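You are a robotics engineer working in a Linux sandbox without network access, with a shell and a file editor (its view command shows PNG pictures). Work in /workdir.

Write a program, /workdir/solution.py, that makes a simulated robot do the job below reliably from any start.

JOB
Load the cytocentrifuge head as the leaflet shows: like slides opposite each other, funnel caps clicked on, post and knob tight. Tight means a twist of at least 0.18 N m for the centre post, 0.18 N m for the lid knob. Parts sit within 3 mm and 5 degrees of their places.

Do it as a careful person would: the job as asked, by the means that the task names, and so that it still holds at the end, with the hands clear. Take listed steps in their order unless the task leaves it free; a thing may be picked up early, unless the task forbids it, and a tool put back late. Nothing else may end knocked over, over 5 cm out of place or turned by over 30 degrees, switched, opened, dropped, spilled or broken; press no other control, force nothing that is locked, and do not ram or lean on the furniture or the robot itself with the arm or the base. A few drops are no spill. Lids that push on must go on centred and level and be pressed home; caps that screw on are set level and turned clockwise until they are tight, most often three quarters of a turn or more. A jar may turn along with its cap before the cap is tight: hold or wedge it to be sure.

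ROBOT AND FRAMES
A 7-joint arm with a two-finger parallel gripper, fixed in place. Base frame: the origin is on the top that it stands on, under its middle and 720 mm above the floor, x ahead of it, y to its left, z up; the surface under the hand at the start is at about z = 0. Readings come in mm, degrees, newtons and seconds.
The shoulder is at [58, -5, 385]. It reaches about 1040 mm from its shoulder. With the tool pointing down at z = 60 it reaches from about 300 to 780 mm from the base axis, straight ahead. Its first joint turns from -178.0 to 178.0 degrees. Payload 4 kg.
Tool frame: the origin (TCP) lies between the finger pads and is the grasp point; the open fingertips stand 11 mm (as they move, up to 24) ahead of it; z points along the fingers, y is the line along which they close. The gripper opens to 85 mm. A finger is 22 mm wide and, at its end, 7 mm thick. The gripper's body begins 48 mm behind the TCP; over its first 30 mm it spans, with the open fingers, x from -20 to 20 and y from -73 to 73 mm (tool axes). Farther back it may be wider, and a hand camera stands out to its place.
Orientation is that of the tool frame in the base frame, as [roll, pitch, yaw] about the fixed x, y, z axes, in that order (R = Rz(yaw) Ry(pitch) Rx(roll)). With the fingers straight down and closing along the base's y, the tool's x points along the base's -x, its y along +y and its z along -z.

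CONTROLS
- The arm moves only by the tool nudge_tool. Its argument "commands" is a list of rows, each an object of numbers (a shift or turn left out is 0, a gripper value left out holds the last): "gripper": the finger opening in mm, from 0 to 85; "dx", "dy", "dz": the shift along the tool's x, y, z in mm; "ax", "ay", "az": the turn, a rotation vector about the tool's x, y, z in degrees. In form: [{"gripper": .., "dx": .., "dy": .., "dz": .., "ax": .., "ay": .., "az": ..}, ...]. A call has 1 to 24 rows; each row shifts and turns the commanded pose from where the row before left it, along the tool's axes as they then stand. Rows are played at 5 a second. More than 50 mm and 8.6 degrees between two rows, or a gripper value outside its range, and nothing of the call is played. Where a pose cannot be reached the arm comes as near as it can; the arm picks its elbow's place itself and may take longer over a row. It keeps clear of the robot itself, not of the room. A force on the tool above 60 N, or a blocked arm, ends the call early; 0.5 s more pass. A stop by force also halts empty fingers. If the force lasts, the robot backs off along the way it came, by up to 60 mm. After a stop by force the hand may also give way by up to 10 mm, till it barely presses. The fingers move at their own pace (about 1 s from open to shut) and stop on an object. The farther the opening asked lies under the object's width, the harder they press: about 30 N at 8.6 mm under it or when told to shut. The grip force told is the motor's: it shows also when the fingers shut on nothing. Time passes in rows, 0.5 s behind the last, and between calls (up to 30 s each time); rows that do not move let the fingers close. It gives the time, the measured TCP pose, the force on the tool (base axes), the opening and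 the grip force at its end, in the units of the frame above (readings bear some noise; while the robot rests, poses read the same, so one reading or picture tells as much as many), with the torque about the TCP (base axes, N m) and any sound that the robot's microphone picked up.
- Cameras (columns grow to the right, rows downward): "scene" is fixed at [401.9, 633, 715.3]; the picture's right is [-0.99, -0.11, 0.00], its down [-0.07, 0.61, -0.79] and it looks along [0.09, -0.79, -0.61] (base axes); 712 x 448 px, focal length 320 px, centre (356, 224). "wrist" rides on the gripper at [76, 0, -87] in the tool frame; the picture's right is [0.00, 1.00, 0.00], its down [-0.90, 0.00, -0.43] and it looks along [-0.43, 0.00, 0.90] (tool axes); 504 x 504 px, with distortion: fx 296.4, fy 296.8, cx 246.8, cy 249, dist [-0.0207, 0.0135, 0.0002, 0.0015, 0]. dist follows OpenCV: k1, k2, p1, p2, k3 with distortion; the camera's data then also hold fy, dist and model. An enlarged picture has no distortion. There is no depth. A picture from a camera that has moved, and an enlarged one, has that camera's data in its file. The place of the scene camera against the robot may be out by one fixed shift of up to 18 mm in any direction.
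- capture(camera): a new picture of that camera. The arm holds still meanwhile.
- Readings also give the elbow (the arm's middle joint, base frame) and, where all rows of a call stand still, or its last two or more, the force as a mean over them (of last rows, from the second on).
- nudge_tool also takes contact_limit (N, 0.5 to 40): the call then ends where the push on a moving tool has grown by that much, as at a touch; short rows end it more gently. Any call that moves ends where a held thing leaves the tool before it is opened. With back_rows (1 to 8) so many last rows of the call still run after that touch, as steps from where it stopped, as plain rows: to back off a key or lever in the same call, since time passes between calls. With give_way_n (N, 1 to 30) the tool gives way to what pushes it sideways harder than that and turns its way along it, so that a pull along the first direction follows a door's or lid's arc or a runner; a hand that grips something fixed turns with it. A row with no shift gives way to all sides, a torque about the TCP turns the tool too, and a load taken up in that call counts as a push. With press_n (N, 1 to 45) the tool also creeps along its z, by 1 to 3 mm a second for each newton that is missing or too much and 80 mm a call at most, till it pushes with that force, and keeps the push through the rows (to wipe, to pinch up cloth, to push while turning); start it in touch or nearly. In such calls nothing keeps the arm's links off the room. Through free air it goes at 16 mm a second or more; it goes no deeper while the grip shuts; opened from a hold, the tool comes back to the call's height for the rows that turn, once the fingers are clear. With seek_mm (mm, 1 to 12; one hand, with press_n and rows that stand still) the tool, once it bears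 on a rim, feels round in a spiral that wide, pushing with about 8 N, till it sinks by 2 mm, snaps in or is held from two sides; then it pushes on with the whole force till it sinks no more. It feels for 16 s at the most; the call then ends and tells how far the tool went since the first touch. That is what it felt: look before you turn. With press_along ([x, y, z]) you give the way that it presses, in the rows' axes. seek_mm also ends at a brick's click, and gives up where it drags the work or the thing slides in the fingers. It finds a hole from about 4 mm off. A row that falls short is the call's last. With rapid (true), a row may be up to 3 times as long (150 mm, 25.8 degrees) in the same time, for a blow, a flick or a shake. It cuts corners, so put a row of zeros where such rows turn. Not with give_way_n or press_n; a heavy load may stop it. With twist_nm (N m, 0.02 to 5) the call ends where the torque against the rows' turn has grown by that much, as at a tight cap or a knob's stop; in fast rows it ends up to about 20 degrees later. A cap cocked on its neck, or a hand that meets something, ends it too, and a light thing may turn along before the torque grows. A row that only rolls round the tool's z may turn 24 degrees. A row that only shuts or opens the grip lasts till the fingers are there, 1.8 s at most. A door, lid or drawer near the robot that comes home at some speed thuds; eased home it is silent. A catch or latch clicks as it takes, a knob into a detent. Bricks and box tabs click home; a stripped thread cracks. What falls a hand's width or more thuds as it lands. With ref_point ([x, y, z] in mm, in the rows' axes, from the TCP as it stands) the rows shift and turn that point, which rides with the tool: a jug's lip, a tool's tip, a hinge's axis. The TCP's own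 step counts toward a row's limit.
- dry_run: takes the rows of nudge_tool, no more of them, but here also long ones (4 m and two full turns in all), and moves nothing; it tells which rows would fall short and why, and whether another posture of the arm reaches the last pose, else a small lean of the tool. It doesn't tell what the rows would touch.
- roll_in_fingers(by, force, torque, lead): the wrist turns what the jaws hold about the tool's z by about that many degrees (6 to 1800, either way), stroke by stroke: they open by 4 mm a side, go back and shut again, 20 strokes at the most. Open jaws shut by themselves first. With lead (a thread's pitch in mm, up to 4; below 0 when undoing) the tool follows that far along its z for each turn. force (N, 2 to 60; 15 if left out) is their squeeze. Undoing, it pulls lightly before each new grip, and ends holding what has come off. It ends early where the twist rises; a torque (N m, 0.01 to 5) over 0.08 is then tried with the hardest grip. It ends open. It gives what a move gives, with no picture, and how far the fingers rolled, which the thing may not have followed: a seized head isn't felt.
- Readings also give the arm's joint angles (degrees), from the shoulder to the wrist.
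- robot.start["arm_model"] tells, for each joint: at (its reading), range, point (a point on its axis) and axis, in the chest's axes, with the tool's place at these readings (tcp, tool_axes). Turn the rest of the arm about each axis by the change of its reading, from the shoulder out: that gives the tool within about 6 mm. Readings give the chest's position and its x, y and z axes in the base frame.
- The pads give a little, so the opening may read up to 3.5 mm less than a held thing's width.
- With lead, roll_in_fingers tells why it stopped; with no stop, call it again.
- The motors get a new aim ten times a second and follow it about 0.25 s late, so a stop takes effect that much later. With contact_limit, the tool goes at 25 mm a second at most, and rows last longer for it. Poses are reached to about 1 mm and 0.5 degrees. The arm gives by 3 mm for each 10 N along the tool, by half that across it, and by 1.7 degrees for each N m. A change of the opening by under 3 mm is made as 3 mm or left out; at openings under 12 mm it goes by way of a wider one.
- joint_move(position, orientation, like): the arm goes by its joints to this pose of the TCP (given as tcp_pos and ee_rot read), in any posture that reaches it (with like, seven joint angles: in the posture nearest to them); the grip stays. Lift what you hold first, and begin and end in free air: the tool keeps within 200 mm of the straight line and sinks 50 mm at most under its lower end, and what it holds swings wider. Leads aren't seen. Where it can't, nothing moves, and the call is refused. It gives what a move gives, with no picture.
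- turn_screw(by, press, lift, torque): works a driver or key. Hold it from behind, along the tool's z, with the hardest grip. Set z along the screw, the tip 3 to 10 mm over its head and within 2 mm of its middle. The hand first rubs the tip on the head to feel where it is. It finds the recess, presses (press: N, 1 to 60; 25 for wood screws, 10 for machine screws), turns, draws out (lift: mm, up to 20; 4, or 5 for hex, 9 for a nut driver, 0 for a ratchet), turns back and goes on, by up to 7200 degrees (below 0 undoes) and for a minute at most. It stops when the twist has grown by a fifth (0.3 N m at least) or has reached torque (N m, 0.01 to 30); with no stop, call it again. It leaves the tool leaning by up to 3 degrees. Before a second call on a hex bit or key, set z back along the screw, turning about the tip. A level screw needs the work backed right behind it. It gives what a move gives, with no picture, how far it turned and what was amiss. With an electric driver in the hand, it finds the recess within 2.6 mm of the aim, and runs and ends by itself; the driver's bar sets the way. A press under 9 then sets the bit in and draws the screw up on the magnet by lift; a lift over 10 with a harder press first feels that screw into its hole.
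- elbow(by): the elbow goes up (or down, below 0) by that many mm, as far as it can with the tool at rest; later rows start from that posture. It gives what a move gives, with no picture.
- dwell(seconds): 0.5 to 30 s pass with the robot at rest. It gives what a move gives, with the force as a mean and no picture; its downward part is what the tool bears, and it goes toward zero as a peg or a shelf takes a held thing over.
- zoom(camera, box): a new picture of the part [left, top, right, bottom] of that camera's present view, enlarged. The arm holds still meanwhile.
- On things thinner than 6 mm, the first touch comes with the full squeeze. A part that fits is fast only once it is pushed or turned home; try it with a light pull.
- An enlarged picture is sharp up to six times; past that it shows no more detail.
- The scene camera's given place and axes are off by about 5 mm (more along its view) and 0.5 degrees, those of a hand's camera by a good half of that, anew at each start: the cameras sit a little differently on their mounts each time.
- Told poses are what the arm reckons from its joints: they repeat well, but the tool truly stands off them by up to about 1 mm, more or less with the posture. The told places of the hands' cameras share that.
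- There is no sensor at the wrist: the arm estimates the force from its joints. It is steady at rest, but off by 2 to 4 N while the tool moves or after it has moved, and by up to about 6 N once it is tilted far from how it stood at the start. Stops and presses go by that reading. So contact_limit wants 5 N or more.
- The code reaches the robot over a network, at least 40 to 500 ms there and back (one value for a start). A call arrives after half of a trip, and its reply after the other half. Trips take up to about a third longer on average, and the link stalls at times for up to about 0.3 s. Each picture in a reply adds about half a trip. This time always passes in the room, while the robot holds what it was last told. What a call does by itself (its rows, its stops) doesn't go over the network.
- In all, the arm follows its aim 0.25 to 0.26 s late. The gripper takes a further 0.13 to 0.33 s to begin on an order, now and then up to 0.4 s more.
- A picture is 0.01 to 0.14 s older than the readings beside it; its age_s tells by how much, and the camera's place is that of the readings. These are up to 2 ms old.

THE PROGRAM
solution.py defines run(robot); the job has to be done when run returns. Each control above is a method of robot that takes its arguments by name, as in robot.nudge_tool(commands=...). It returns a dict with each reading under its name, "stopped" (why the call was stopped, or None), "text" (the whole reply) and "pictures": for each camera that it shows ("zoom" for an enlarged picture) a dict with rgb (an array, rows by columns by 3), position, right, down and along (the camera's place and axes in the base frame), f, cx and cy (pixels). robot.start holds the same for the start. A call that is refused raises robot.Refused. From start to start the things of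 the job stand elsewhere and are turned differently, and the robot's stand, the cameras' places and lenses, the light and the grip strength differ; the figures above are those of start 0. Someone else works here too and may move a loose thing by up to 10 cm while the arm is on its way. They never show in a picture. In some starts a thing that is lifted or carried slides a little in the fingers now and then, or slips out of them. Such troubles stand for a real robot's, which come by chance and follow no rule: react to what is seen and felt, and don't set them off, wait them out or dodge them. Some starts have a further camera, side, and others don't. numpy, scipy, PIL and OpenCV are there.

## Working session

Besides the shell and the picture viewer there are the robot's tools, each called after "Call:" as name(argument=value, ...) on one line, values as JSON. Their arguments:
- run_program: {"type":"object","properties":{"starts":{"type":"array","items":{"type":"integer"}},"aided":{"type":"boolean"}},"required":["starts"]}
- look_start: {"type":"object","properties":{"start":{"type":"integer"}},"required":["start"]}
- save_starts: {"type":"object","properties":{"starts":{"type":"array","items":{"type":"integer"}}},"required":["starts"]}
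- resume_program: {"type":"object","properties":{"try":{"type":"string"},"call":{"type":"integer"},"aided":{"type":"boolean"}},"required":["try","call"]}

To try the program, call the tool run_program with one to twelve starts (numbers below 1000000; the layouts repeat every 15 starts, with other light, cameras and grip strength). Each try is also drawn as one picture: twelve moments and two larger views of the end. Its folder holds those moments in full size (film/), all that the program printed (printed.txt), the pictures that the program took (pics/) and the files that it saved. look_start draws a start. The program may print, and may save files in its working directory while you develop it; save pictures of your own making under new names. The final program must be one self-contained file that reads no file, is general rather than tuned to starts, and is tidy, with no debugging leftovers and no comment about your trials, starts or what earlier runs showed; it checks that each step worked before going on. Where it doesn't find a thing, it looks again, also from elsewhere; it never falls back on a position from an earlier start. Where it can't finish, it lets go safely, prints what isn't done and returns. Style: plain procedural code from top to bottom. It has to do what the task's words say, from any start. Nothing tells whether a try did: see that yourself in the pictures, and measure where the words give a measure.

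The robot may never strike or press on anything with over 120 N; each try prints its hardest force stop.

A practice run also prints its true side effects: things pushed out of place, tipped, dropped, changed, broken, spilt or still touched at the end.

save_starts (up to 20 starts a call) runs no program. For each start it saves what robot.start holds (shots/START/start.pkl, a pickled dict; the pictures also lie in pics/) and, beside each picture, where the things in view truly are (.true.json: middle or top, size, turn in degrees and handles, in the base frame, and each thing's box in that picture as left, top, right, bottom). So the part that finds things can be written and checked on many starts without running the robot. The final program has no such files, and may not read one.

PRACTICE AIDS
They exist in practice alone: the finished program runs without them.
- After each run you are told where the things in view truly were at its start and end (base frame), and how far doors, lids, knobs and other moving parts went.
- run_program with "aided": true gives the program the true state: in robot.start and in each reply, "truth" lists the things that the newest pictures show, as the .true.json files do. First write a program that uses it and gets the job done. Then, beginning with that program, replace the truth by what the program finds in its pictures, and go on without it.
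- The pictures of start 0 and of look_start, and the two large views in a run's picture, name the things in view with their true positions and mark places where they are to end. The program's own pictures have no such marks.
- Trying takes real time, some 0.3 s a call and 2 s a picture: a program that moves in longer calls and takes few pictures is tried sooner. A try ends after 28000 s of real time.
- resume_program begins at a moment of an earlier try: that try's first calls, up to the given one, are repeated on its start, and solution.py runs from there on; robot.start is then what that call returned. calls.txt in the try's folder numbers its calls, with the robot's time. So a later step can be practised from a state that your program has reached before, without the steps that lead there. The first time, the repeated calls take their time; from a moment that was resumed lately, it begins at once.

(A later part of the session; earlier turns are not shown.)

```bash
cd /workdir && ls && wc -l src/* && cat src/a_head.py src/d_motion.py
```

```text
__pycache__
build.sh
dev.py
devv.py
draft_right.py
edit.py
exp1.py
exp10.py
exp2.py
exp3.py
exp4.py
exp5.py
exp6.py
exp7.py
exp8.py
exp9.py
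fs.py
fs2.py
knobviews.pkl
lib0.py
lint.py
lying1.pkl
lying2.pkl
mont.py
o1.txt
o2.txt
old_dev_motion.py
pfit.py
pics
runs
shots
solution.py
src
src_v1
src_v2
src_v3
src_v4
src_v5
src_v6
src_v7
start0
t1.py
t10.py
t11.py
t12.py
t13.py
t14.py
t15.py
t16.py
t16b.py
t17.py
t18.py
t19.py
t2.py
t20.py
t21.py
t22.py
t23.py
t24.py
t25.py
t26.py
t27.py
t28.py
t29.py
t3.py
t30.py
t31.py
t32.py
t33.py
t34.py
t35.py
t36.py
t37.py
t38.py
t39.py
t4.py
t40.py
t41.py
t42.py
t43.py
t44.py
t45.py
t46.py
t47.py
t48.py
t49.py
t5.py
t50.py
t51.py
t52.py
t53.py
t54.py
t55.py
t56.py
t6.py
t7.py
t8.py
t9.py
tools.py
v
x1.py
x2.py
   81 src/a_head.py
  134 src/b_shapes.py
  207 src/c_vision.py
  236 src/d_motion.py
  177 src/e_finding.py
  106 src/f_planning.py
  351 src/g_handling.py
  343 src/h_fallen.py
  172 src/i_job.py
   18 src/j_run.py
 1825 total
"""Loads the cytocentrifuge head in the leaflet's order: carrier plate, centre post, clips, slides,
funnels, caps, lid, knob.

Each part is found by matching an edge model to pictures of the hand camera, is measured again in
the fingers, and is lowered into its measured seat with a limit on the force. Lengths are in mm,
angles in degrees, and a pose is a 4 x 4 matrix.
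"""
import functools
import itertools
import math
from types import SimpleNamespace

import cv2
import numpy as np
from scipy.ndimage import gaussian_filter1d
from scipy.optimize import least_squares
from scipy.spatial import ConvexHull
from scipy.spatial.transform import Rotation

UP = np.array([0.0, 0.0, 1.0])


class Trouble(Exception):
    """A step that could not be done."""


# ---------------------------------------------------------------- poses

def turn(vector):
    return Rotation.from_rotvec(np.asarray(vector, float), degrees=True).as_matrix()


def rotvec(rot):
    return Rotation.from_matrix(rot[:3, :3]).as_rotvec(degrees=True)


def pose(place=(0, 0, 0), rot=None):
    result = np.eye(4)
    result[:3, 3] = place
    if rot is not None:
        result[:3, :3] = rot[:3, :3]
    return result


def upright(place, yaw=0.0):
    return pose(place, turn([0, 0, yaw]))


def shifted(frame, by):
    return pose(frame[:3, 3] + by, frame)


def inverse(frame):
    return pose(-frame[:3, :3].T @ frame[:3, 3], frame[:3, :3].T)


def apply(frame, points):
    return np.asarray(points, float) @ frame[:3, :3].T + frame[:3, 3]


def heading(yaw):
    return np.array([math.cos(math.radians(yaw)), math.sin(math.radians(yaw)), 0.0])


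def bearing(vector):
    return math.degrees(math.atan2(vector[1], vector[0]))


def yaw_of(frame):
    return bearing(frame[:3, 0])


def wrap(angle, period=360.0):
    return (angle + period / 2) % period - period / 2


def apart(a, b):
    """Level distance between two poses."""
    return float(np.linalg.norm(a[:2, 3] - b[:2, 3]))




# ---------------------------------------------------------------- moving the arm
# arm.tool is the measured pose of the tool and arm.aim the pose last commanded. While the fingers
# hold a part, arm.part is that thing, arm.hold its pose in the tool frame and arm.width its width there.

SHOULDER = np.array([60.0, 0.0, 385.0])
WRIST_TO_TCP = 310.0
REACH = (256.0, 724.0)
OFF_AXIS = 215.0
MOST_SWING = 68.0
CLEAR_HEIGHT = 165.0
ALOFT = 380.0
ROW_KEYS = ("dx", "dy", "dz", "ax", "ay", "az")
FINGERS_DOWN = np.diag([1.0, -1.0, -1.0])

arm = SimpleNamespace()


def hand(yaw, lean=0.0):
    """The tool pointing down with its camera towards yaw, the fingertips leaning towards that side."""
    return turn([0, 0, yaw]) @ FINGERS_DOWN @ turn([0, lean, 0])


def yaw_and_lean(tool):
    """Splits the tool's orientation into a yaw and a lean (a rotation vector in the tool's axes)."""
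    axis = np.cross(-UP, tool[:3, 2])
    size = np.linalg.norm(axis)
    level = turn(-axis / max(size, 1e-9) * math.degrees(math.atan2(size, -tool[2, 2]))) @ tool[:3, :3]
    return yaw_of(level), rotvec(level.T @ tool[:3, :3])


def azimuth(frame):
    return bearing(frame[:3, 3] - SHOULDER)


def shoulder_to_wrist(tool):
    return tool[:3, 3] - WRIST_TO_TCP * tool[:3, 2] - SHOULDER


def stretch(tool):
    return np.linalg.norm(shoulder_to_wrist(tool))


def in_reach(tool):
    return REACH[0] <= stretch(tool) <= REACH[1] and np.linalg.norm(shoulder_to_wrist(tool)[:2]) >= OFF_AXIS


def leaned_into_reach(tool, pivot=None):
    """Leans the tool about a point (its TCP if none is given) until the wrist is within the arm's reach."""
    pivot = pose(tool[:3, 3] if pivot is None else pivot)
    axis = np.cross(heading(azimuth(pivot)), UP)
    for _ in range(100):
        if in_reach(tool):
            break
        tool = pivot @ pose(rot=turn(axis * (0.5 if stretch(tool) > REACH[1] else -0.5))) @ inverse(pivot) @ tool
    return tool


def note(reply):
    arm.tool = pose(reply["tcp_pos"], Rotation.from_euler("xyz", reply["ee_rot"], degrees=True).as_matrix())
    sweep, _, arm.swing, _, twist, bend, arm.roll = reply["joint angles"]
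    arm.contorted = abs(sweep) > 140 or abs(twist) > 90 and bend < 0
    arm.force = np.array(reply["ft_force"])
    arm.opening = reply["opening"]
    arm.heard += str(reply.get("heard", ""))
    if arm.part is not None:
        arm.part.frame = arm.tool @ arm.hold
    return reply


def play(rows, **options):
    """Plays rows in as many calls as they need; tells why they stopped, if they did."""
    for first in range(0, len(rows), 24):
        stopped = note(arm.robot.nudge_tool(commands=rows[first:first + 24], **options))["stopped"]
        if stopped:
            arm.aim, arm.aim_known = arm.tool, False
        if arm.part is not None and arm.opening < arm.width - 5.5:
            thing, arm.part = arm.part, None
            thing.placed, thing.fallen = False, True
            raise Trouble(f"the {thing.kind.name} has slipped out of the fingers")
        if stopped:
            return stopped
    return None


def rows_through(poses, step):
    rows, last = [], arm.aim
    for goal in poses:
        shift, spin = goal[:3, 3] - last[:3, 3], rotvec(inverse(last) @ goal)
        count = max(1, math.ceil(max(np.linalg.norm(shift) / step, np.linalg.norm(spin) / 8.3)))
        for i in range(count):
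            local = (last[:3, :3] @ turn(spin * i / count)).T @ shift
            rows.append(dict(zip(ROW_KEYS, (np.concatenate([local, spin]) / count).tolist())))
        last = goal
    return rows


def move(*poses, step=45, opening=None, **options):
    """Goes through poses in free air and comes to rest; tells why it stopped, if it did."""
    rows = rows_through(poses, step) + [{"dz": 0.0}] * 2
    if opening is not None:
        rows[0]["gripper"] = float(opening)
    stopped = play(rows, **options)
    if stopped:
        return stopped
    error = inverse(poses[-1]) @ arm.tool
    if np.linalg.norm(error[:3, 3]) > 5 or np.linalg.norm(rotvec(error)) > 3:
        arm.aim, arm.aim_known = arm.tool, False
        return "fell short"
    trust = 0.4 if arm.aim_known else 1.0
    arm.aim, arm.aim_known = poses[-1] @ pose(error[:3, 3] * trust, turn(rotvec(error) * trust)), True
    return None


def set_fingers(opening):
    play([{"gripper": float(opening)}, {"dz": 0.0}, {"dz": 0.0}])


def row_length():
    return 45 if arm.part is None else 30


def route(goal, other_way):
    """Poses that lead up, across and down to a goal. The hand turns the way that its last joint allows."""
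    (yaw0, lean0), (yaw1, lean1) = yaw_and_lean(arm.aim), yaw_and_lean(goal)
    roll0 = arm.roll + wrap(yaw0 - azimuth(arm.aim) - arm.roll)
    roll1 = wrap(yaw1 - azimuth(goal))
    if other_way:
        roll1 -= math.copysign(360, roll1)
    yaw0, yaw1 = azimuth(arm.aim) + roll0, azimuth(goal) + roll1
    below = 25 if arm.part is None else np.linalg.norm(arm.hold[:3, 3]) + 5
    start, end = arm.aim[:3, 3].copy(), goal[:3, 3].copy()
    start[2] = end[2] = max(start[2], end[2], CLEAR_HEIGHT + below)
    way, spin, tip = end - start, yaw1 - yaw0, lean1 - lean0
    count = math.ceil(max(np.linalg.norm(way) / row_length(), (abs(spin) + np.linalg.norm(tip)) / 8, 1))
    return [leaned_into_reach(pose(start + way * u, hand(yaw0 + spin * u) @ turn(lean0 + tip * u)))
            for u in np.linspace(0, 1, count + 1)] + [goal]


def rise_to(height):
    move(leaned_into_reach(shifted(arm.aim, max(0, height - arm.aim[2, 3]) * UP)), step=row_length())


def turn_aloft(goal):
    """Rises high over the bench and goes on by the joints, to stand over a goal in the arm's usual posture."""
    rise_to(ALOFT)
    over = leaned_into_reach(shifted(goal, (ALOFT - goal[2, 3]) * UP))
    angles = Rotation.from_matrix(over[:3, :3]).as_euler("xyz", degrees=True)
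    usual = [azimuth(over), 30, 0, 80, 0, 70, wrap(yaw_and_lean(over)[0] - azimuth(over))]
    try:
        note(arm.robot.joint_move(position=over[:3, 3].tolist(), orientation=angles.tolist(), like=usual))
    except arm.robot.Refused as refusal:
        print(refusal)
    arm.aim, arm.aim_known = arm.tool, False


def head_for(goal, opening=None):
    """Goes to a goal over the things and keeps the elbow up; tells why it did not get there, if so."""
    stopped = None
    for attempt in range(4):
        if arm.contorted or goal[:3, 2] @ arm.aim[:3, 2] < 0.35 or attempt == 3:
            turn_aloft(goal)
        if abs(arm.swing) > MOST_SWING or "blocked" in str(stopped):
            note(arm.robot.elbow(by=200))
        stopped = move(*route(goal, stopped and abs(arm.roll) > 172), step=row_length(), opening=opening)
        if not stopped or "force" in stopped or "hand on" in stopped:
            break
    return stopped


def travel(goal, opening=None):
    stopped = head_for(goal, opening)
    if stopped:
        raise Trouble(f"the arm did not get to {goal[:3, 3].round()}: {stopped}")


# ---------------------------------------------------------------- the hand camera

def camera_pose(picture):
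    axes = np.column_stack([picture["right"], picture["down"], picture["along"]])
    return pose(picture["position"], Rotation.from_matrix(axes).as_matrix())


def begin(robot):
    arm.robot, arm.part, arm.hold, arm.heard = robot, None, None, ""
    note(robot.start)
    arm.aim, arm.aim_known = arm.tool, True
    picture = robot.start["pictures"]["wrist"]
    arm.mount = inverse(arm.tool) @ camera_pose(picture)
    arm.mount_error = np.eye(4)
    arm.lens = SimpleNamespace(focal=picture["f"], centre=np.array([picture["cx"], picture["cy"]]),
                               size=np.array(picture["rgb"].shape[1::-1]))


def enlarge(left, top, side):
    """A view of a square part of the hand camera's picture."""
    picture = arm.robot.zoom(camera="wrist", box=[left, top, left + side, top + side])["pictures"]["zoom"]
    told = camera_pose(picture)
    return SimpleNamespace(image=np.array(picture["rgb"], np.uint8), told=told, camera=told @ arm.mount_error,
                           focal=picture["f"], centre=np.array([picture["cx"], picture["cy"]]) - 0.5,
                           solids=moved_solids(hand_shape(arm.opening).solids, arm.tool), fields={})


def look(model, frame, margin):
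    """A view that just holds a shape at a pose, with a margin round it. It is at least 100 mm wide."""
    points = points_of(model)
    whole = SimpleNamespace(camera=arm.tool @ arm.mount @ arm.mount_error, **vars(arm.lens))
    pixels = project(whole, apply(frame, points)).clip(0, whole.size)
    scale = whole.focal / np.linalg.norm(whole.camera[:3, 3] - apply(frame, np.mean(points, 0)))
    wanted = max(np.ptp(pixels, axis=0).max() + 2 * margin * scale, 100 * scale)
    side = int(np.clip(wanted, whole.size.min() / 5, whole.size.min() - 8))
    left, top = ((pixels.min(0) + pixels.max(0) - side) / 2).clip(0, whole.size - side)
    return enlarge(int(left), int(top), side)


def camera_over(point, yaw, distance, slant=0.0):
    """The tool pose that puts the camera at a distance over a point, slanting towards the side of yaw."""
    eye = point + distance * (UP * math.cos(math.radians(slant)) + heading(yaw) * math.sin(math.radians(slant)))
    return leaned_into_reach(pose(eye - hand(yaw) @ arm.mount[:3, 3], hand(yaw)), point)


SURVEYS = (((660, 22, (-32, 0, 32)), (430, 8, (48, 0, -48)), (330, -20, (-45, 5, 55))),
           ((400, -10, (70, 25, -22, -70)), (580, 12, (-50, -17, 17, 50)), (720, 28, (18, -18))))


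def survey(round_):
    """Views of the whole work space from above; each round takes them from other places."""
    views = []
    side = int(0.62 * arm.lens.size.min())
    for radius, lean, bearings in SURVEYS[round_]:
        for towards in bearings:
            place = SHOULDER * (1, 1, 0) + radius * heading(towards) + 335 * UP
            head_for(leaned_into_reach(pose(place, hand(towards, lean))))
            views += [enlarge(left, 0, side) for left in (0, int(arm.lens.size[0]) - side)]
    return views
```

```bash
cd /workdir && cat src/h_fallen.py
```

```text
# ---------------------------------------------------------------- finding a part that has fallen

LIES_THERE = 0.61


def fallen_things():
    return [thing for thing in world.things if thing.fallen]


def home_of(name):
    for thing in world.things:
        if thing.kind.name == name:
            return thing.home
    raise Trouble(f"the {name} is not to be found")


def backdrop_pose():
    """The room behind the row of trays, beside the robot. The leaflet stands there, and the hand keeps out."""
    plate, lid = home_of("plate"), home_of("lid")
    row = upright((plate + lid)[:3, 3] * (0.5, 0.5, 0), bearing((lid - plate)[:3, 3]))
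    row = row @ upright((0, 0, 0), 180 * ((inverse(row) @ home_of("slide"))[1, 3] > 0))
    along = apply(inverse(row), SHOULDER)[0]
    return row @ pose((along - math.copysign(570, along), 0, 0))


def scenery():
    """The backdrop and the holders on the trays: shapes and their poses."""
    return [(BACKDROP, backdrop_pose())] + [(t.kind.holder, t.home) for t in world.things
                                            if t.kind.holder and apart(t.home, home_of("plate")) > 60]


def middle_of(of_kind):
    return (of_kind.points.min(0) + of_kind.points.max(0)) / 2


def attitude(yaw, tilt, spin):
    return turn([0, 0, yaw]) @ turn([tilt, 0, 0]) @ turn([0, 0, spin])


def attitudes(of_kind, tilts):
    for tilt in tilts:
        lies = tilt % 180 > 0
        for spin in range(0, 360, 45) if of_kind.period and lies else (0,):
            for yaw in range(0, 360, 15) if of_kind.period or lies else (0,):
                yield attitude(yaw, tilt, spin)


def strange_edges(of_kind, view, place):
    """A view of a place with only those sharp edges that no known thing explains, near the kind's colour."""
    scale = view.focal / np.linalg.norm(view.camera[:3, 3] - place)
    smooth = cv2.GaussianBlur(view.image, (0, 0), 1.0)
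    sharp = cv2.Canny(smooth, 0.12 * np.median(smooth), 0.24 * np.median(smooth), L2gradient=True)
    for thing in (thing for thing in world.things if not thing.fallen):
        pieces = project(view, apply(thing.frame, outline(thing.kind.model, thing.frame, view)))
        cv2.polylines(sharp, pieces.round().astype(np.int32), False, 0, round(2 + 2 * scale))
    if of_kind.hues:
        coloured = sum(hue_mask(smooth, hue) for hue in of_kind.hues).astype(np.float32)
        sharp *= cv2.blur(coloured, (9, 9)) > 0.15
    blur = 2 * scale
    field = 2.5 * blur * cv2.GaussianBlur(edge_field(view, 0) * np.float32(sharp[..., None] > 0), (0, 0), blur)
    strength = np.linalg.norm(field, axis=-1)
    near = cv2.blur(strength.clip(0, 1), (int(of_kind.radius * 3 * scale),) * 2)
    return SimpleNamespace(**{**vars(view), "fields": {0: field / np.maximum(1, strength)[..., None]}},
                           scale=scale, near=near)


def lying_guesses(of_kind, views, spots, tilts):
    """For each attitude, the pose with its middle on one of the spots that the views bear out best; the best first."""
    views = [strange_edges(of_kind, view, spots.mean(0)) for view in views]
    for view in views:
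        columns, rows = project(view, spots).round().astype(int).clip(0, len(view.near) - 1).T
        spots = spots[view.near[rows, columns] > 0.06]
    guesses = []
    for rot in attitudes(of_kind, tilts) if len(spots) else ():
        places, rots = spots - rot @ middle_of(of_kind), np.broadcast_to(rot, (len(spots), 3, 3))
        outlines = [outline(of_kind.model, pose(places.mean(0), rot), view, 9 * view.scale, 2) for view in views]
        score = sum(agreement(view, pieces, rots, places, 0) for view, pieces in zip(views, outlines))
        guesses.append((score.max() / (25 + sum(map(len, outlines))), pose(places[score.argmax()], rot)))
    return sorted(guesses, key=lambda guess: -guess[0])


def spots_around(place, radius, heights):
    steps = np.arange(-radius, radius + 1, 3.5)
    return np.array([(x, y, z) for x in steps for y in steps for z in heights if math.hypot(x, y) <= radius]) + place


def resting_spots(of_kind, place, radius):
    """Where the middle of a fallen part may be: on the bench or on top of a known thing."""
    spots = spots_around(place * (1, 1, 0), radius, range(10, 150, 10))
    top = np.full(len(spots), TRAY_TOP)
    for thing in (thing for thing in world.things if not thing.fallen):
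        beside = np.linalg.norm(spots[:, :2] - thing.frame[:2, 3], axis=1) < thing.kind.radius + 15
        top = np.maximum(top, beside * (thing.frame[2, 3] + thing.kind.height))
    return spots[spots[:, 2] < top + max(of_kind.height / 2, of_kind.radius)]


def close_views(thing, place):
    """Views of a place from three sides, from as near as the room allows."""
    obstacles, the_hand = obstacles_near(pose(place), thing, scenery()), hand_at(85)
    radius, views = thing.kind.radius / 2 + thing.kind.height / 2 + 12, []
    for side in (0, -100, 100):
        for distance in (260, 320, 380, 440):
            tool = camera_over(place, azimuth(pose(place)) + side, distance, 22)
            if all(clearance(tool @ upright((0, 0, 0), a), the_hand, obstacles) > 12 for a in range(0, 360, 90)):
                break
        head_for(tool, opening=85)
        views.append(look(shape(rings=[(0, 0, 0, radius)]), pose(place), 0))
    return views


def lying_fit(thing, guess, views, span):
    """Fits a thing near a guess: the pose and the share of edges seen, which is none if it lies sunk in the bench."""
    before, thing.frame = thing.frame, guess
    frame, share = measure(thing, views, span, pivot=middle_of(thing.kind))
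    thing.frame = before
    return frame, share * (apply(frame, thing.kind.points)[:, 2].min() > -3)


def lying_rating(thing, frame, views):
    """How well some views, which may disagree by a millimetre, bear out a pose.

    The two ends of a part can look much alike, so it counts for a pose if the part was left that way."""
    pieces = np.array([len(outline(thing.kind.model, frame, view)) for view in views])
    shares = [lying_fit(thing, frame, [view], (1, 1, 1, 0, 0, 0))[1] for view in views]
    as_left = frame[:3, 2] @ thing.frame[:3, 2] > 0.9 and np.linalg.norm((frame - thing.frame)[:3, 3]) < 6
    return shares @ pieces / (pieces.sum() + 12) + 0.06 * as_left


def lies_at(thing, place):
    """Looks closely whether a thing lies with its middle at a place; if so, it gets its pose."""
    k, views = thing.kind, close_views(thing, place)
    guesses = lying_guesses(k, views, spots_around(place, 14, range(-12, 13, 4)), range(0, 181, 45))
    fits = [lying_fit(thing, guess, views, (5, 5, 5, 20, 20, 25)) for _, guess in guesses[:12]]
    rough = [frame for frame, _ in sorted(fits, key=lambda result: -result[1])[:4]]
    rough += [changed(frame, (0, 0, 0, *axis), middle_of(k)) for frame in rough[:1] for axis in 180 * np.eye(3)]
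    fits = [lying_fit(thing, frame, views, (2, 2, 2, 6, 6, 8)) for frame in rough]
    rated = [(lying_rating(thing, frame, views), frame) for frame, share in fits if share > 0.4]
    rating, thing.frame = max(rated + [(LIES_THERE, thing.frame)], key=lambda result: result[0])
    return rating > LIES_THERE


def find_fallen(thing):
    """Searches the bench around the known things for one of them, patch by patch outward from where it was last."""
    k, backdrop = thing.kind, moved_solids(BACKDROP.solids, backdrop_pose())
    last = pose(apply(thing.frame, middle_of(k)) * (1, 1, 0))
    patches = [shifted(last, 180 * (i * heading(0) + j * heading(60))) for i in range(-5, 6) for j in range(-5, 6)]
    for patch in sorted(patches, key=lambda patch: apart(patch, last)):
        if apart(patch, last) > 1 and (patch[0, 3] < NEAREST or distance_to(patch[None, :3, 3] + 100 * UP, backdrop) < 0
                                       or min(apart(patch, other.home) for other in world.things) > 250
                                       or not could_stand(patch, ())):
            continue
        tried = []
        spots = resting_spots(k, patch[:3, 3], 110)
        for _, guess in lying_guesses(k, sum(views_around(patch), []), spots, (0, 90, 180)):
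            place = apply(guess, middle_of(k))
            if len(tried) < 3 and all(np.linalg.norm((place - other)[:2]) > 20 for other in tried):
                tried.append(place)
                if lies_at(thing, place):
                    return
    raise Trouble(f"the fallen {k.name} is not to be found")


# ---------------------------------------------------------------- standing a fallen part up again
# The hand can lean about 45 degrees either way, so one grasp turns a part by a right angle. Where that
# is not enough, the part is laid down in between on the tray, where the plate stood.

def ways_to_lie(of_kind):
    """The attitudes (tilt, spin) in which a part can be laid down, each with those that it may then settle in."""
    if of_kind.name == "funnel":
        return ([((90, 100 * side), [(81, 62 * side), (89, 81 * side)]) for side in (-1, 1)]
                + [((90, 152 * side), [(90, 180)]) for side in (-1, 1)])
    return [((90, spin), [(90, spin)]) for spin in range(0, 360, 90 if of_kind.period else 180)]


def jaw_lines(of_kind):
    """Where the jaws can meet a part: a point on it, the turn that brings y onto their line, and the width."""
    if of_kind.name == "funnel":
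        return ([((x, CUP_Y, 40), turn([90, 0, 0]), 51.5) for x in (-4, 4)] + [((0, -14, 50), np.eye(3), 32)]
                + [((0, CUP_Y, 63), turn([0, 0, flat]), 21) for flat in (22.5, 67.5, 112.5, 157.5)])
    if of_kind.name == "clip":
        return [((0, 0, 29), turn([0, 0, 90]), 34), ((0, 0, 29), np.eye(3), 16)]
    heights = (3, 8) if of_kind.name == "cap" else (of_kind.tip + 5,)
    return [((0, 0, height), turn([0, 0, 90]), of_kind.width) for height in heights]


def pinches(of_kind):
    """The sure ways to hold a part from any side, each with the tool's pose in the part's frame."""
    found = []
    for point, jaws, width in jaw_lines(of_kind):
        for spin, aside, depth in itertools.product(range(0, 360, 15), (-5, 0, 5), (3, 6, 9)):
            tool = pose(point, jaws @ turn([0, spin, 0])) @ pose((aside, 0, depth - fingertip(width)))
            if clearance(tool, hand_at(width + RELEASE), of_kind) > 1.2:
                found += [SimpleNamespace(tool=tool @ upright((0, 0, 0), flip), width=width, opening=width + RELEASE,
                                          flaw=abs(aside) - 2 * depth) for flip in (0, 180)]
    return found


def firmness(between, tip):
    """How well jaws hold what lies between them (points in the tool's axes); under 0 if they would not.

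    They should meet it broadly, face to face, and behind the fingertips."""
    low, high = between[:, 1].min(), between[:, 1].max()
    a, b = between[between[:, 1] < low + 0.8][:, ::2], between[between[:, 1] > high - 0.8][:, ::2]
    askew = np.linalg.norm(np.maximum(a.min(0) - b.max(0), b.min(0) - a.max(0)).clip(0))
    depth = tip - max(a[:, 1].min(), b[:, 1].min())
    if not 11 < high - low < 70 or askew > 0.35 * (high - low) or depth < 2:
        return -1
    return 30 - askew + min(depth, 8) + sum(min(np.linalg.norm(np.ptp(c, axis=0)), 12) for c in (a, b))


def makeshift_pinches(thing):
    """Any ways to hold a thing from above as it lies. They will do for lifting it out of a tight place."""
    points, found = apply(thing.frame, points_of(thing.kind.model, 2)), []
    along = yaw_of(thing.frame) if abs(thing.frame[2, 2]) > 0.7 else bearing(thing.frame[:3, 2])
    for yaw, lean, rock in itertools.product(range(0, 360, 15), range(-40, 41, 10), range(-30, 31, 15)):
        rot = hand(along + yaw, lean) @ turn([rock, 0, 0])
        local = points @ rot
        low, high = local.min(0), local.max(0)
        for x, tip in itertools.product(np.linspace(low[0], high[0], 9), low[2] + np.arange(4, 30, 3)):
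            between = local[(np.abs(local[:, 0] - x) < 11) & (local[:, 2] < tip)]
            firm = firmness(between, tip) if len(between) else -1
            if firm > 0:
                width = round(np.ptp(between[:, 1]))
                tool = pose(rot @ (x, between[:, 1].min() + width / 2, tip - fingertip(width)), rot)
                found.append(SimpleNamespace(tool=inverse(thing.frame) @ tool, width=width, opening=width + 6,
                                             flaw=abs(x - local[:, 0].mean()) / 2 + width / 8 - firm))
    return found


def usable(all_pinches, thing, frame):
    """What counts against each pinch that the hand can take on a thing at a pose, by the pinch's number.

    thing.shunned holds the poses of the tool that have failed on it."""
    obstacles = obstacles_near(frame, thing, scenery())
    floor = min(apply(frame, thing.kind.points)[:, 2].min(), TRAY_TOP)
    costs = {}
    for number, pinch in enumerate(all_pinches):
        tool, the_hand = frame @ pinch.tool, hand_at(pinch.opening)
        if tool[2, 2] > -0.45 or not all(map(in_reach, (tool, backed_off(tool, 30), shifted(tool, 35 * UP)))):
            continue
        if (apply(tool, the_hand.points)[:, 2] - np.clip(-the_hand.points[:, 2] / 6, 1.5, 8)).min() > floor:
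            room = clearance(tool, the_hand, obstacles)
            if room > 0.5 and all(clearance(backed_off(tool, back), the_hand, obstacles) > 0.5 for back in (25, 55)):
                failures = sum(tool[:3, 2] @ other[:3, 2] > 0.95 for other in thing.shunned)
                costs[number] = (pinch.flaw + 40 * tool[2, 2] - 5 * min(room, 3) + 12 * failures
                                 + roll_of(tool) / 20 + 30 * (roll_of(tool) > 140))
    return costs


def over_tray(of_kind, rot, gap):
    """The pose of a part in some attitude with a gap under it, over a free spot of the tray."""
    place = home_of("lid" if of_kind.name == "lid" else "plate")[:3, 3] - rot @ middle_of(of_kind)
    return pose((*place[:2], TRAY_TOP + gap - (of_kind.points @ rot[2]).min()), rot)


def standing_places(thing):
    """Where a thing will stand when it is let go. A cap drops onto its rim even from a slant."""
    k = thing.kind
    if k.name in ("funnel", "slide"):
        others = [other for other in things_of(k.name, False) if other is not thing]
        return [other.home for other in world.things if other.kind is k and not overlaps(other.home, others)]
    tilts = (-30, 0, 30) if k.name == "cap" else (0,)
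    return [over_tray(k, attitude(yaw, tilt, 0), 3) for yaw in range(0, 360, 30) for tilt in tilts]


def cheapest_step(all_pinches, starts, goals):
    """The best (pose, pinch, goal) for poses and goals that come with their usable pinches, or None."""
    steps = [(costs[n] + others[n], frame, all_pinches[n], goal)
             for frame, costs in starts for goal, others in goals for n in costs.keys() & others.keys()]
    return min(steps, key=lambda step: step[0])[1:] if steps else None


def righting_step(thing):
    """The first step on the shortest way to stand a thing up with sure pinches, or None."""
    k, all_pinches, rests = thing.kind, pinches(thing.kind), []
    starts = [thing.frame @ upright((0, 0, 0), spin) for spin in range(0, 360, k.period or 15)]
    starts = [(frame, usable(all_pinches, thing, frame)) for frame in starts]
    goals = [(frame, usable(all_pinches, thing, frame)) for frame in standing_places(thing)]
    for _ in range(4):
        step = cheapest_step(all_pinches, starts, goals)
        if step:
            return step
        for yaw, (laid, settled) in () if rests else itertools.product(range(0, 360, 30), ways_to_lie(k)):
            frame = over_tray(k, attitude(yaw, *laid), 3)
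            takings = [usable(all_pinches, thing, over_tray(k, attitude(yaw, *rest), 0)) for rest in settled]
            rests.append((frame, usable(all_pinches, thing, frame), takings))
        wanted = set().union(*(costs for _, costs in goals))
        goals = [(frame, laying) for frame, laying, takings in rests if all(wanted & set(taking) for taking in takings)]
    return None


def freeing_step(thing):
    """A step that brings a thing to the free spot on the tray as it lies, or None."""
    all_pinches = makeshift_pinches(thing)
    costs = usable(all_pinches, thing, thing.frame)
    best = [all_pinches[n] for n in sorted(costs, key=costs.get)[:300]]
    best = [pinch for pinch in best if clearance(pinch.tool, hand_at(pinch.width + 3), thing.kind) > 0.5][:40]
    goals = [over_tray(thing.kind, turn([0, 0, yaw]) @ thing.frame[:3, :3], 3) for yaw in range(15, 360, 30)]
    return cheapest_step(best, [(thing.frame, usable(best, thing, thing.frame))],
                         [(goal, usable(best, thing, goal)) for goal in goals])


def regrasp(thing, frame, pinch, goal):
    """Picks a thing up with a pinch and puts it down at a goal, by sight into a holder and else by touch."""
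    thing.frame, tool = frame, frame @ pinch.tool
    travel(look_pose(thing, tool), opening=pinch.opening)
    grip(thing, tool, pinch.width)
    if move(shifted(arm.aim, 35 * UP), step=7):
        let_go()
        raise Trouble(f"the {thing.kind.name} sticks where it lies")
    if any(goal is other.home for other in world.things):
        set_down(goal)
    else:
        lay_down(goal)


def stands_free(thing):
    return thing.frame[2, 2] > 0.997 and thing.frame[2, 3] < TRAY_TOP + 2 and any(grasps(thing))


def stand_up(thing):
    """Finds a fallen part and turns it from grasp to grasp until it stands on the bench again."""
    thing.shunned, grasps_left = [], 12
    find_fallen(thing)
    while not stands_free(thing):
        step = grasps_left and (righting_step(thing) or freeing_step(thing))
        if not step:
            raise Trouble(f"the fallen {thing.kind.name} cannot be stood up")
        frame, pinch, goal = step
        try:
            regrasp(thing, frame, pinch, goal)
        except Trouble as trouble:
            print(trouble)
            thing.shunned.append((frame if arm.part is None else goal) @ pinch.tool)
            if arm.part is not None:
                lay_down(frame)
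        if not lies_at(thing, apply(thing.frame, middle_of(thing.kind))):
            find_fallen(thing)
        grasps_left -= 1
    foot = TRAY_TOP * (thing.frame[2, 3] > TRAY_TOP / 2)
    thing.frame, thing.fallen = upright((*thing.frame[:2, 3], foot), yaw_of(thing.frame)), False
```

```bash
cd /workdir && cat src/i_job.py src/j_run.py
```

```text
# ---------------------------------------------------------------- the steps of the job

TIGHT_TORQUE = 0.33
THREAD_LEAD = 1.25
MOST_PUSH = 36.0
EASY_LEAN = 26


def all_round(host, place):
    return [(host, upright(place, yaw)) for yaw in range(0, 360, 15)]


def bring_nearer(thing):
    """Moves a part that cannot be fitted from where it stands to a place where another of its kind stood."""
    homes = [other.home for other in things_of(thing.kind.name, True)]
    for home in sorted(homes, key=lambda home: apart(home, pose(SHOULDER))):
        choice = plan(thing, [(SimpleNamespace(frame=home), np.eye(4))])
        if choice and apart(home, thing.frame) > 30:
            if inspect(thing, choice[0]):
                take(thing, choice[0])
                set_down(home)
            return
    raise Trouble(f"there is no way to take the {thing.kind.name}")


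def next_part(name, hue, places):
    """The farthest loose part of a kind that can go straight to one of the places, and the plan for it.

    The hand leans steeply for that only if there is no other way."""
    loose = [thing for thing in things_of(name, False) if hue in (None, thing.hue)]
    if not loose:
        raise Trouble(f"a {name} is not to be found")
    for thing in loose[::-1]:
        if name == "slide" and thing.frame[:3, 1] @ places[0][0].home[:3, 1] < 0:
            thing.frame = thing.frame @ upright((0, 0, 0), 180)
        if name == "plate":
            quarters = round((yaw_of(thing.frame) - yaw_of(world.bowl.frame)) / 90)
            thing.frame = thing.frame @ upright((0, 0, 0), -90 * quarters)
        choice = plan(thing, places)
        if choice and (abs(choice[0][1]) <= EASY_LEAN or thing is loose[0] and not things_of(name, True)):
            return thing, choice
    return loose[0], None


def install(name, places, hue=None):
    """Puts a part of a kind into one of some places (host, seat in its frame); tells which part and place."""
    misplaced = None
    for attempt in range(9):
        for thing in fallen_things():
            stand_up(thing)
        try:
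            thing, choice = (misplaced, plan(misplaced, places)) if misplaced else next_part(name, hue, places)
            if choice is None:
                bring_nearer(thing)
                continue
            grasp, place = choice
            if not inspect(thing, grasp):
                continue
            take(thing, grasp)
            insert(*place)
            let_go()
            thing.placed = True
            if stands_in(thing, place[0].frame @ place[1], thing.kind.slack):
                return thing, place
            print(f"the {name} does not stand in its seat")
            misplaced = thing
        except Trouble as trouble:
            print(trouble)
            put_back()
            if misplaced:
                misplaced.placed, misplaced.fallen, misplaced = False, True, None
            if not fallen_things():
                take_stock(survey(attempt % 2), attempt % 2)
    raise Trouble(f"a {name} could not be put in")


def tighten(thing):
    """Screws down a post or knob that stands on its stud."""
    seat = inverse(head_anchor().frame) @ thing.frame
    for _ in range(4):
        try:
            grasp = next((g for g in grasps(thing) if g[1] == 0), None)
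            if grasp is None:
                raise Trouble(f"the hand cannot stand upright over the {thing.kind.name}")
            inspect(thing, grasp)
            grip(thing, grasp_pose(thing, *grasp), thing.kind.width)
        except Trouble as trouble:
            print(trouble)
            find_head()
            continue
        for _ in range(4):
            reply = note(arm.robot.roll_in_fingers(by=1800, force=30, torque=TIGHT_TORQUE, lead=THREAD_LEAD))
            stopped = reply["stopped"]
            if stopped:
                break
        arm.aim, arm.aim_known = arm.tool, False
        let_go()
        if stands_in(thing, head_anchor().frame @ seat, 1.5) and "torque asked" in str(stopped):
            return
    raise Trouble(f"the {thing.kind.name} did not get tight")


def click_on(cap):
    """Presses a cap with the shut fingertips until it snaps. The hand keeps the funnel from leaning away."""
    tool = pose(apply(cap.frame, (0, 0, cap.kind.height + 1.5 + fingertip(0))), hand(yaw_and_lean(arm.tool)[0]))
    for _ in range(3):
        if "snap" in arm.heard:
            break
        move(shifted(tool, 45 * UP), shifted(tool, 6 * UP), opening=0)
        start = arm.tool
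        move(shifted(tool, -6 * UP), step=1.5, contact_limit=6)
        for _ in range(14):
            if "snap" in arm.heard or arm.force[2] > MOST_PUSH:
                break
            goal = shifted(arm.aim, (start - arm.tool)[:3, 3] * (0.9, 0.9, 0) - 3 * UP)
            rows, arm.aim = rows_through([goal], 45) + [{"dz": 0.0}], goal
            if play(rows):
                break
        move(start, shifted(start, 39 * UP), step=15)
    if "snap" not in arm.heard or not stands_in(cap, cap.frame, 1.5):
        raise Trouble("a cap did not click on")


def fill(name, places):
    """Puts a part of a kind into each of the places."""
    while places:
        filled = install(name, places)[1]
        places = [place for place in places if place is not filled]


def fit_plate():
    install("plate", [(world.bowl, pose((0, 0, 12)))])


def fit_post():
    tighten(install("post", all_round(head_anchor(), (0, 0, 24.5)))[0])


def fit_clips():
    fill("clip", [(head_anchor(), seat) for seat in POCKETS])


def fit_slides():
    plate = inverse(head_anchor().frame)
    clips = sorted(things_of("clip", True), key=lambda clip: bearing(apply(plate, clip.frame[:3, 3]) + (0, 9, 0)))
    for first, hue in enumerate(KINDS["slide"].hues):
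        for clip in clips[first::2]:
            install("slide", [(clip, pose((0, 4.2, 6)))], hue)


def fit_funnels():
    fill("funnel", [(clip, pose((0, -2.0, 6))) for clip in things_of("clip", True)])


def fit_caps():
    for funnel in things_of("funnel", True):
        arm.heard = ""
        click_on(install("cap", all_round(funnel, (0, CUP_Y, 57.5)))[0])


def fit_lid():
    install("lid", all_round(things_of("post", True)[0], (0, 0, -4.3)))


def fit_knob():
    tighten(install("knob", all_round(things_of("post", True)[0], (0, 0, 91)))[0])


STEPS = (("plate", fit_plate), ("post", fit_post), ("clips", fit_clips), ("slides", fit_slides),
         ("funnels", fit_funnels), ("caps", fit_caps), ("lid", fit_lid), ("knob", fit_knob))


def run(robot):
    begin(robot)
    left = [name for name, _ in STEPS]
    try:
        find_things()
        for name, step in STEPS:
            step()
            left.remove(name)
    except (Trouble, robot.Refused) as trouble:
        print(trouble)
    try:
        put_back()
        rise_to(300)
    except (Trouble, robot.Refused) as trouble:
        print(trouble)
    print("not done: " + ", ".join(left) if left else "the head is loaded")
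```

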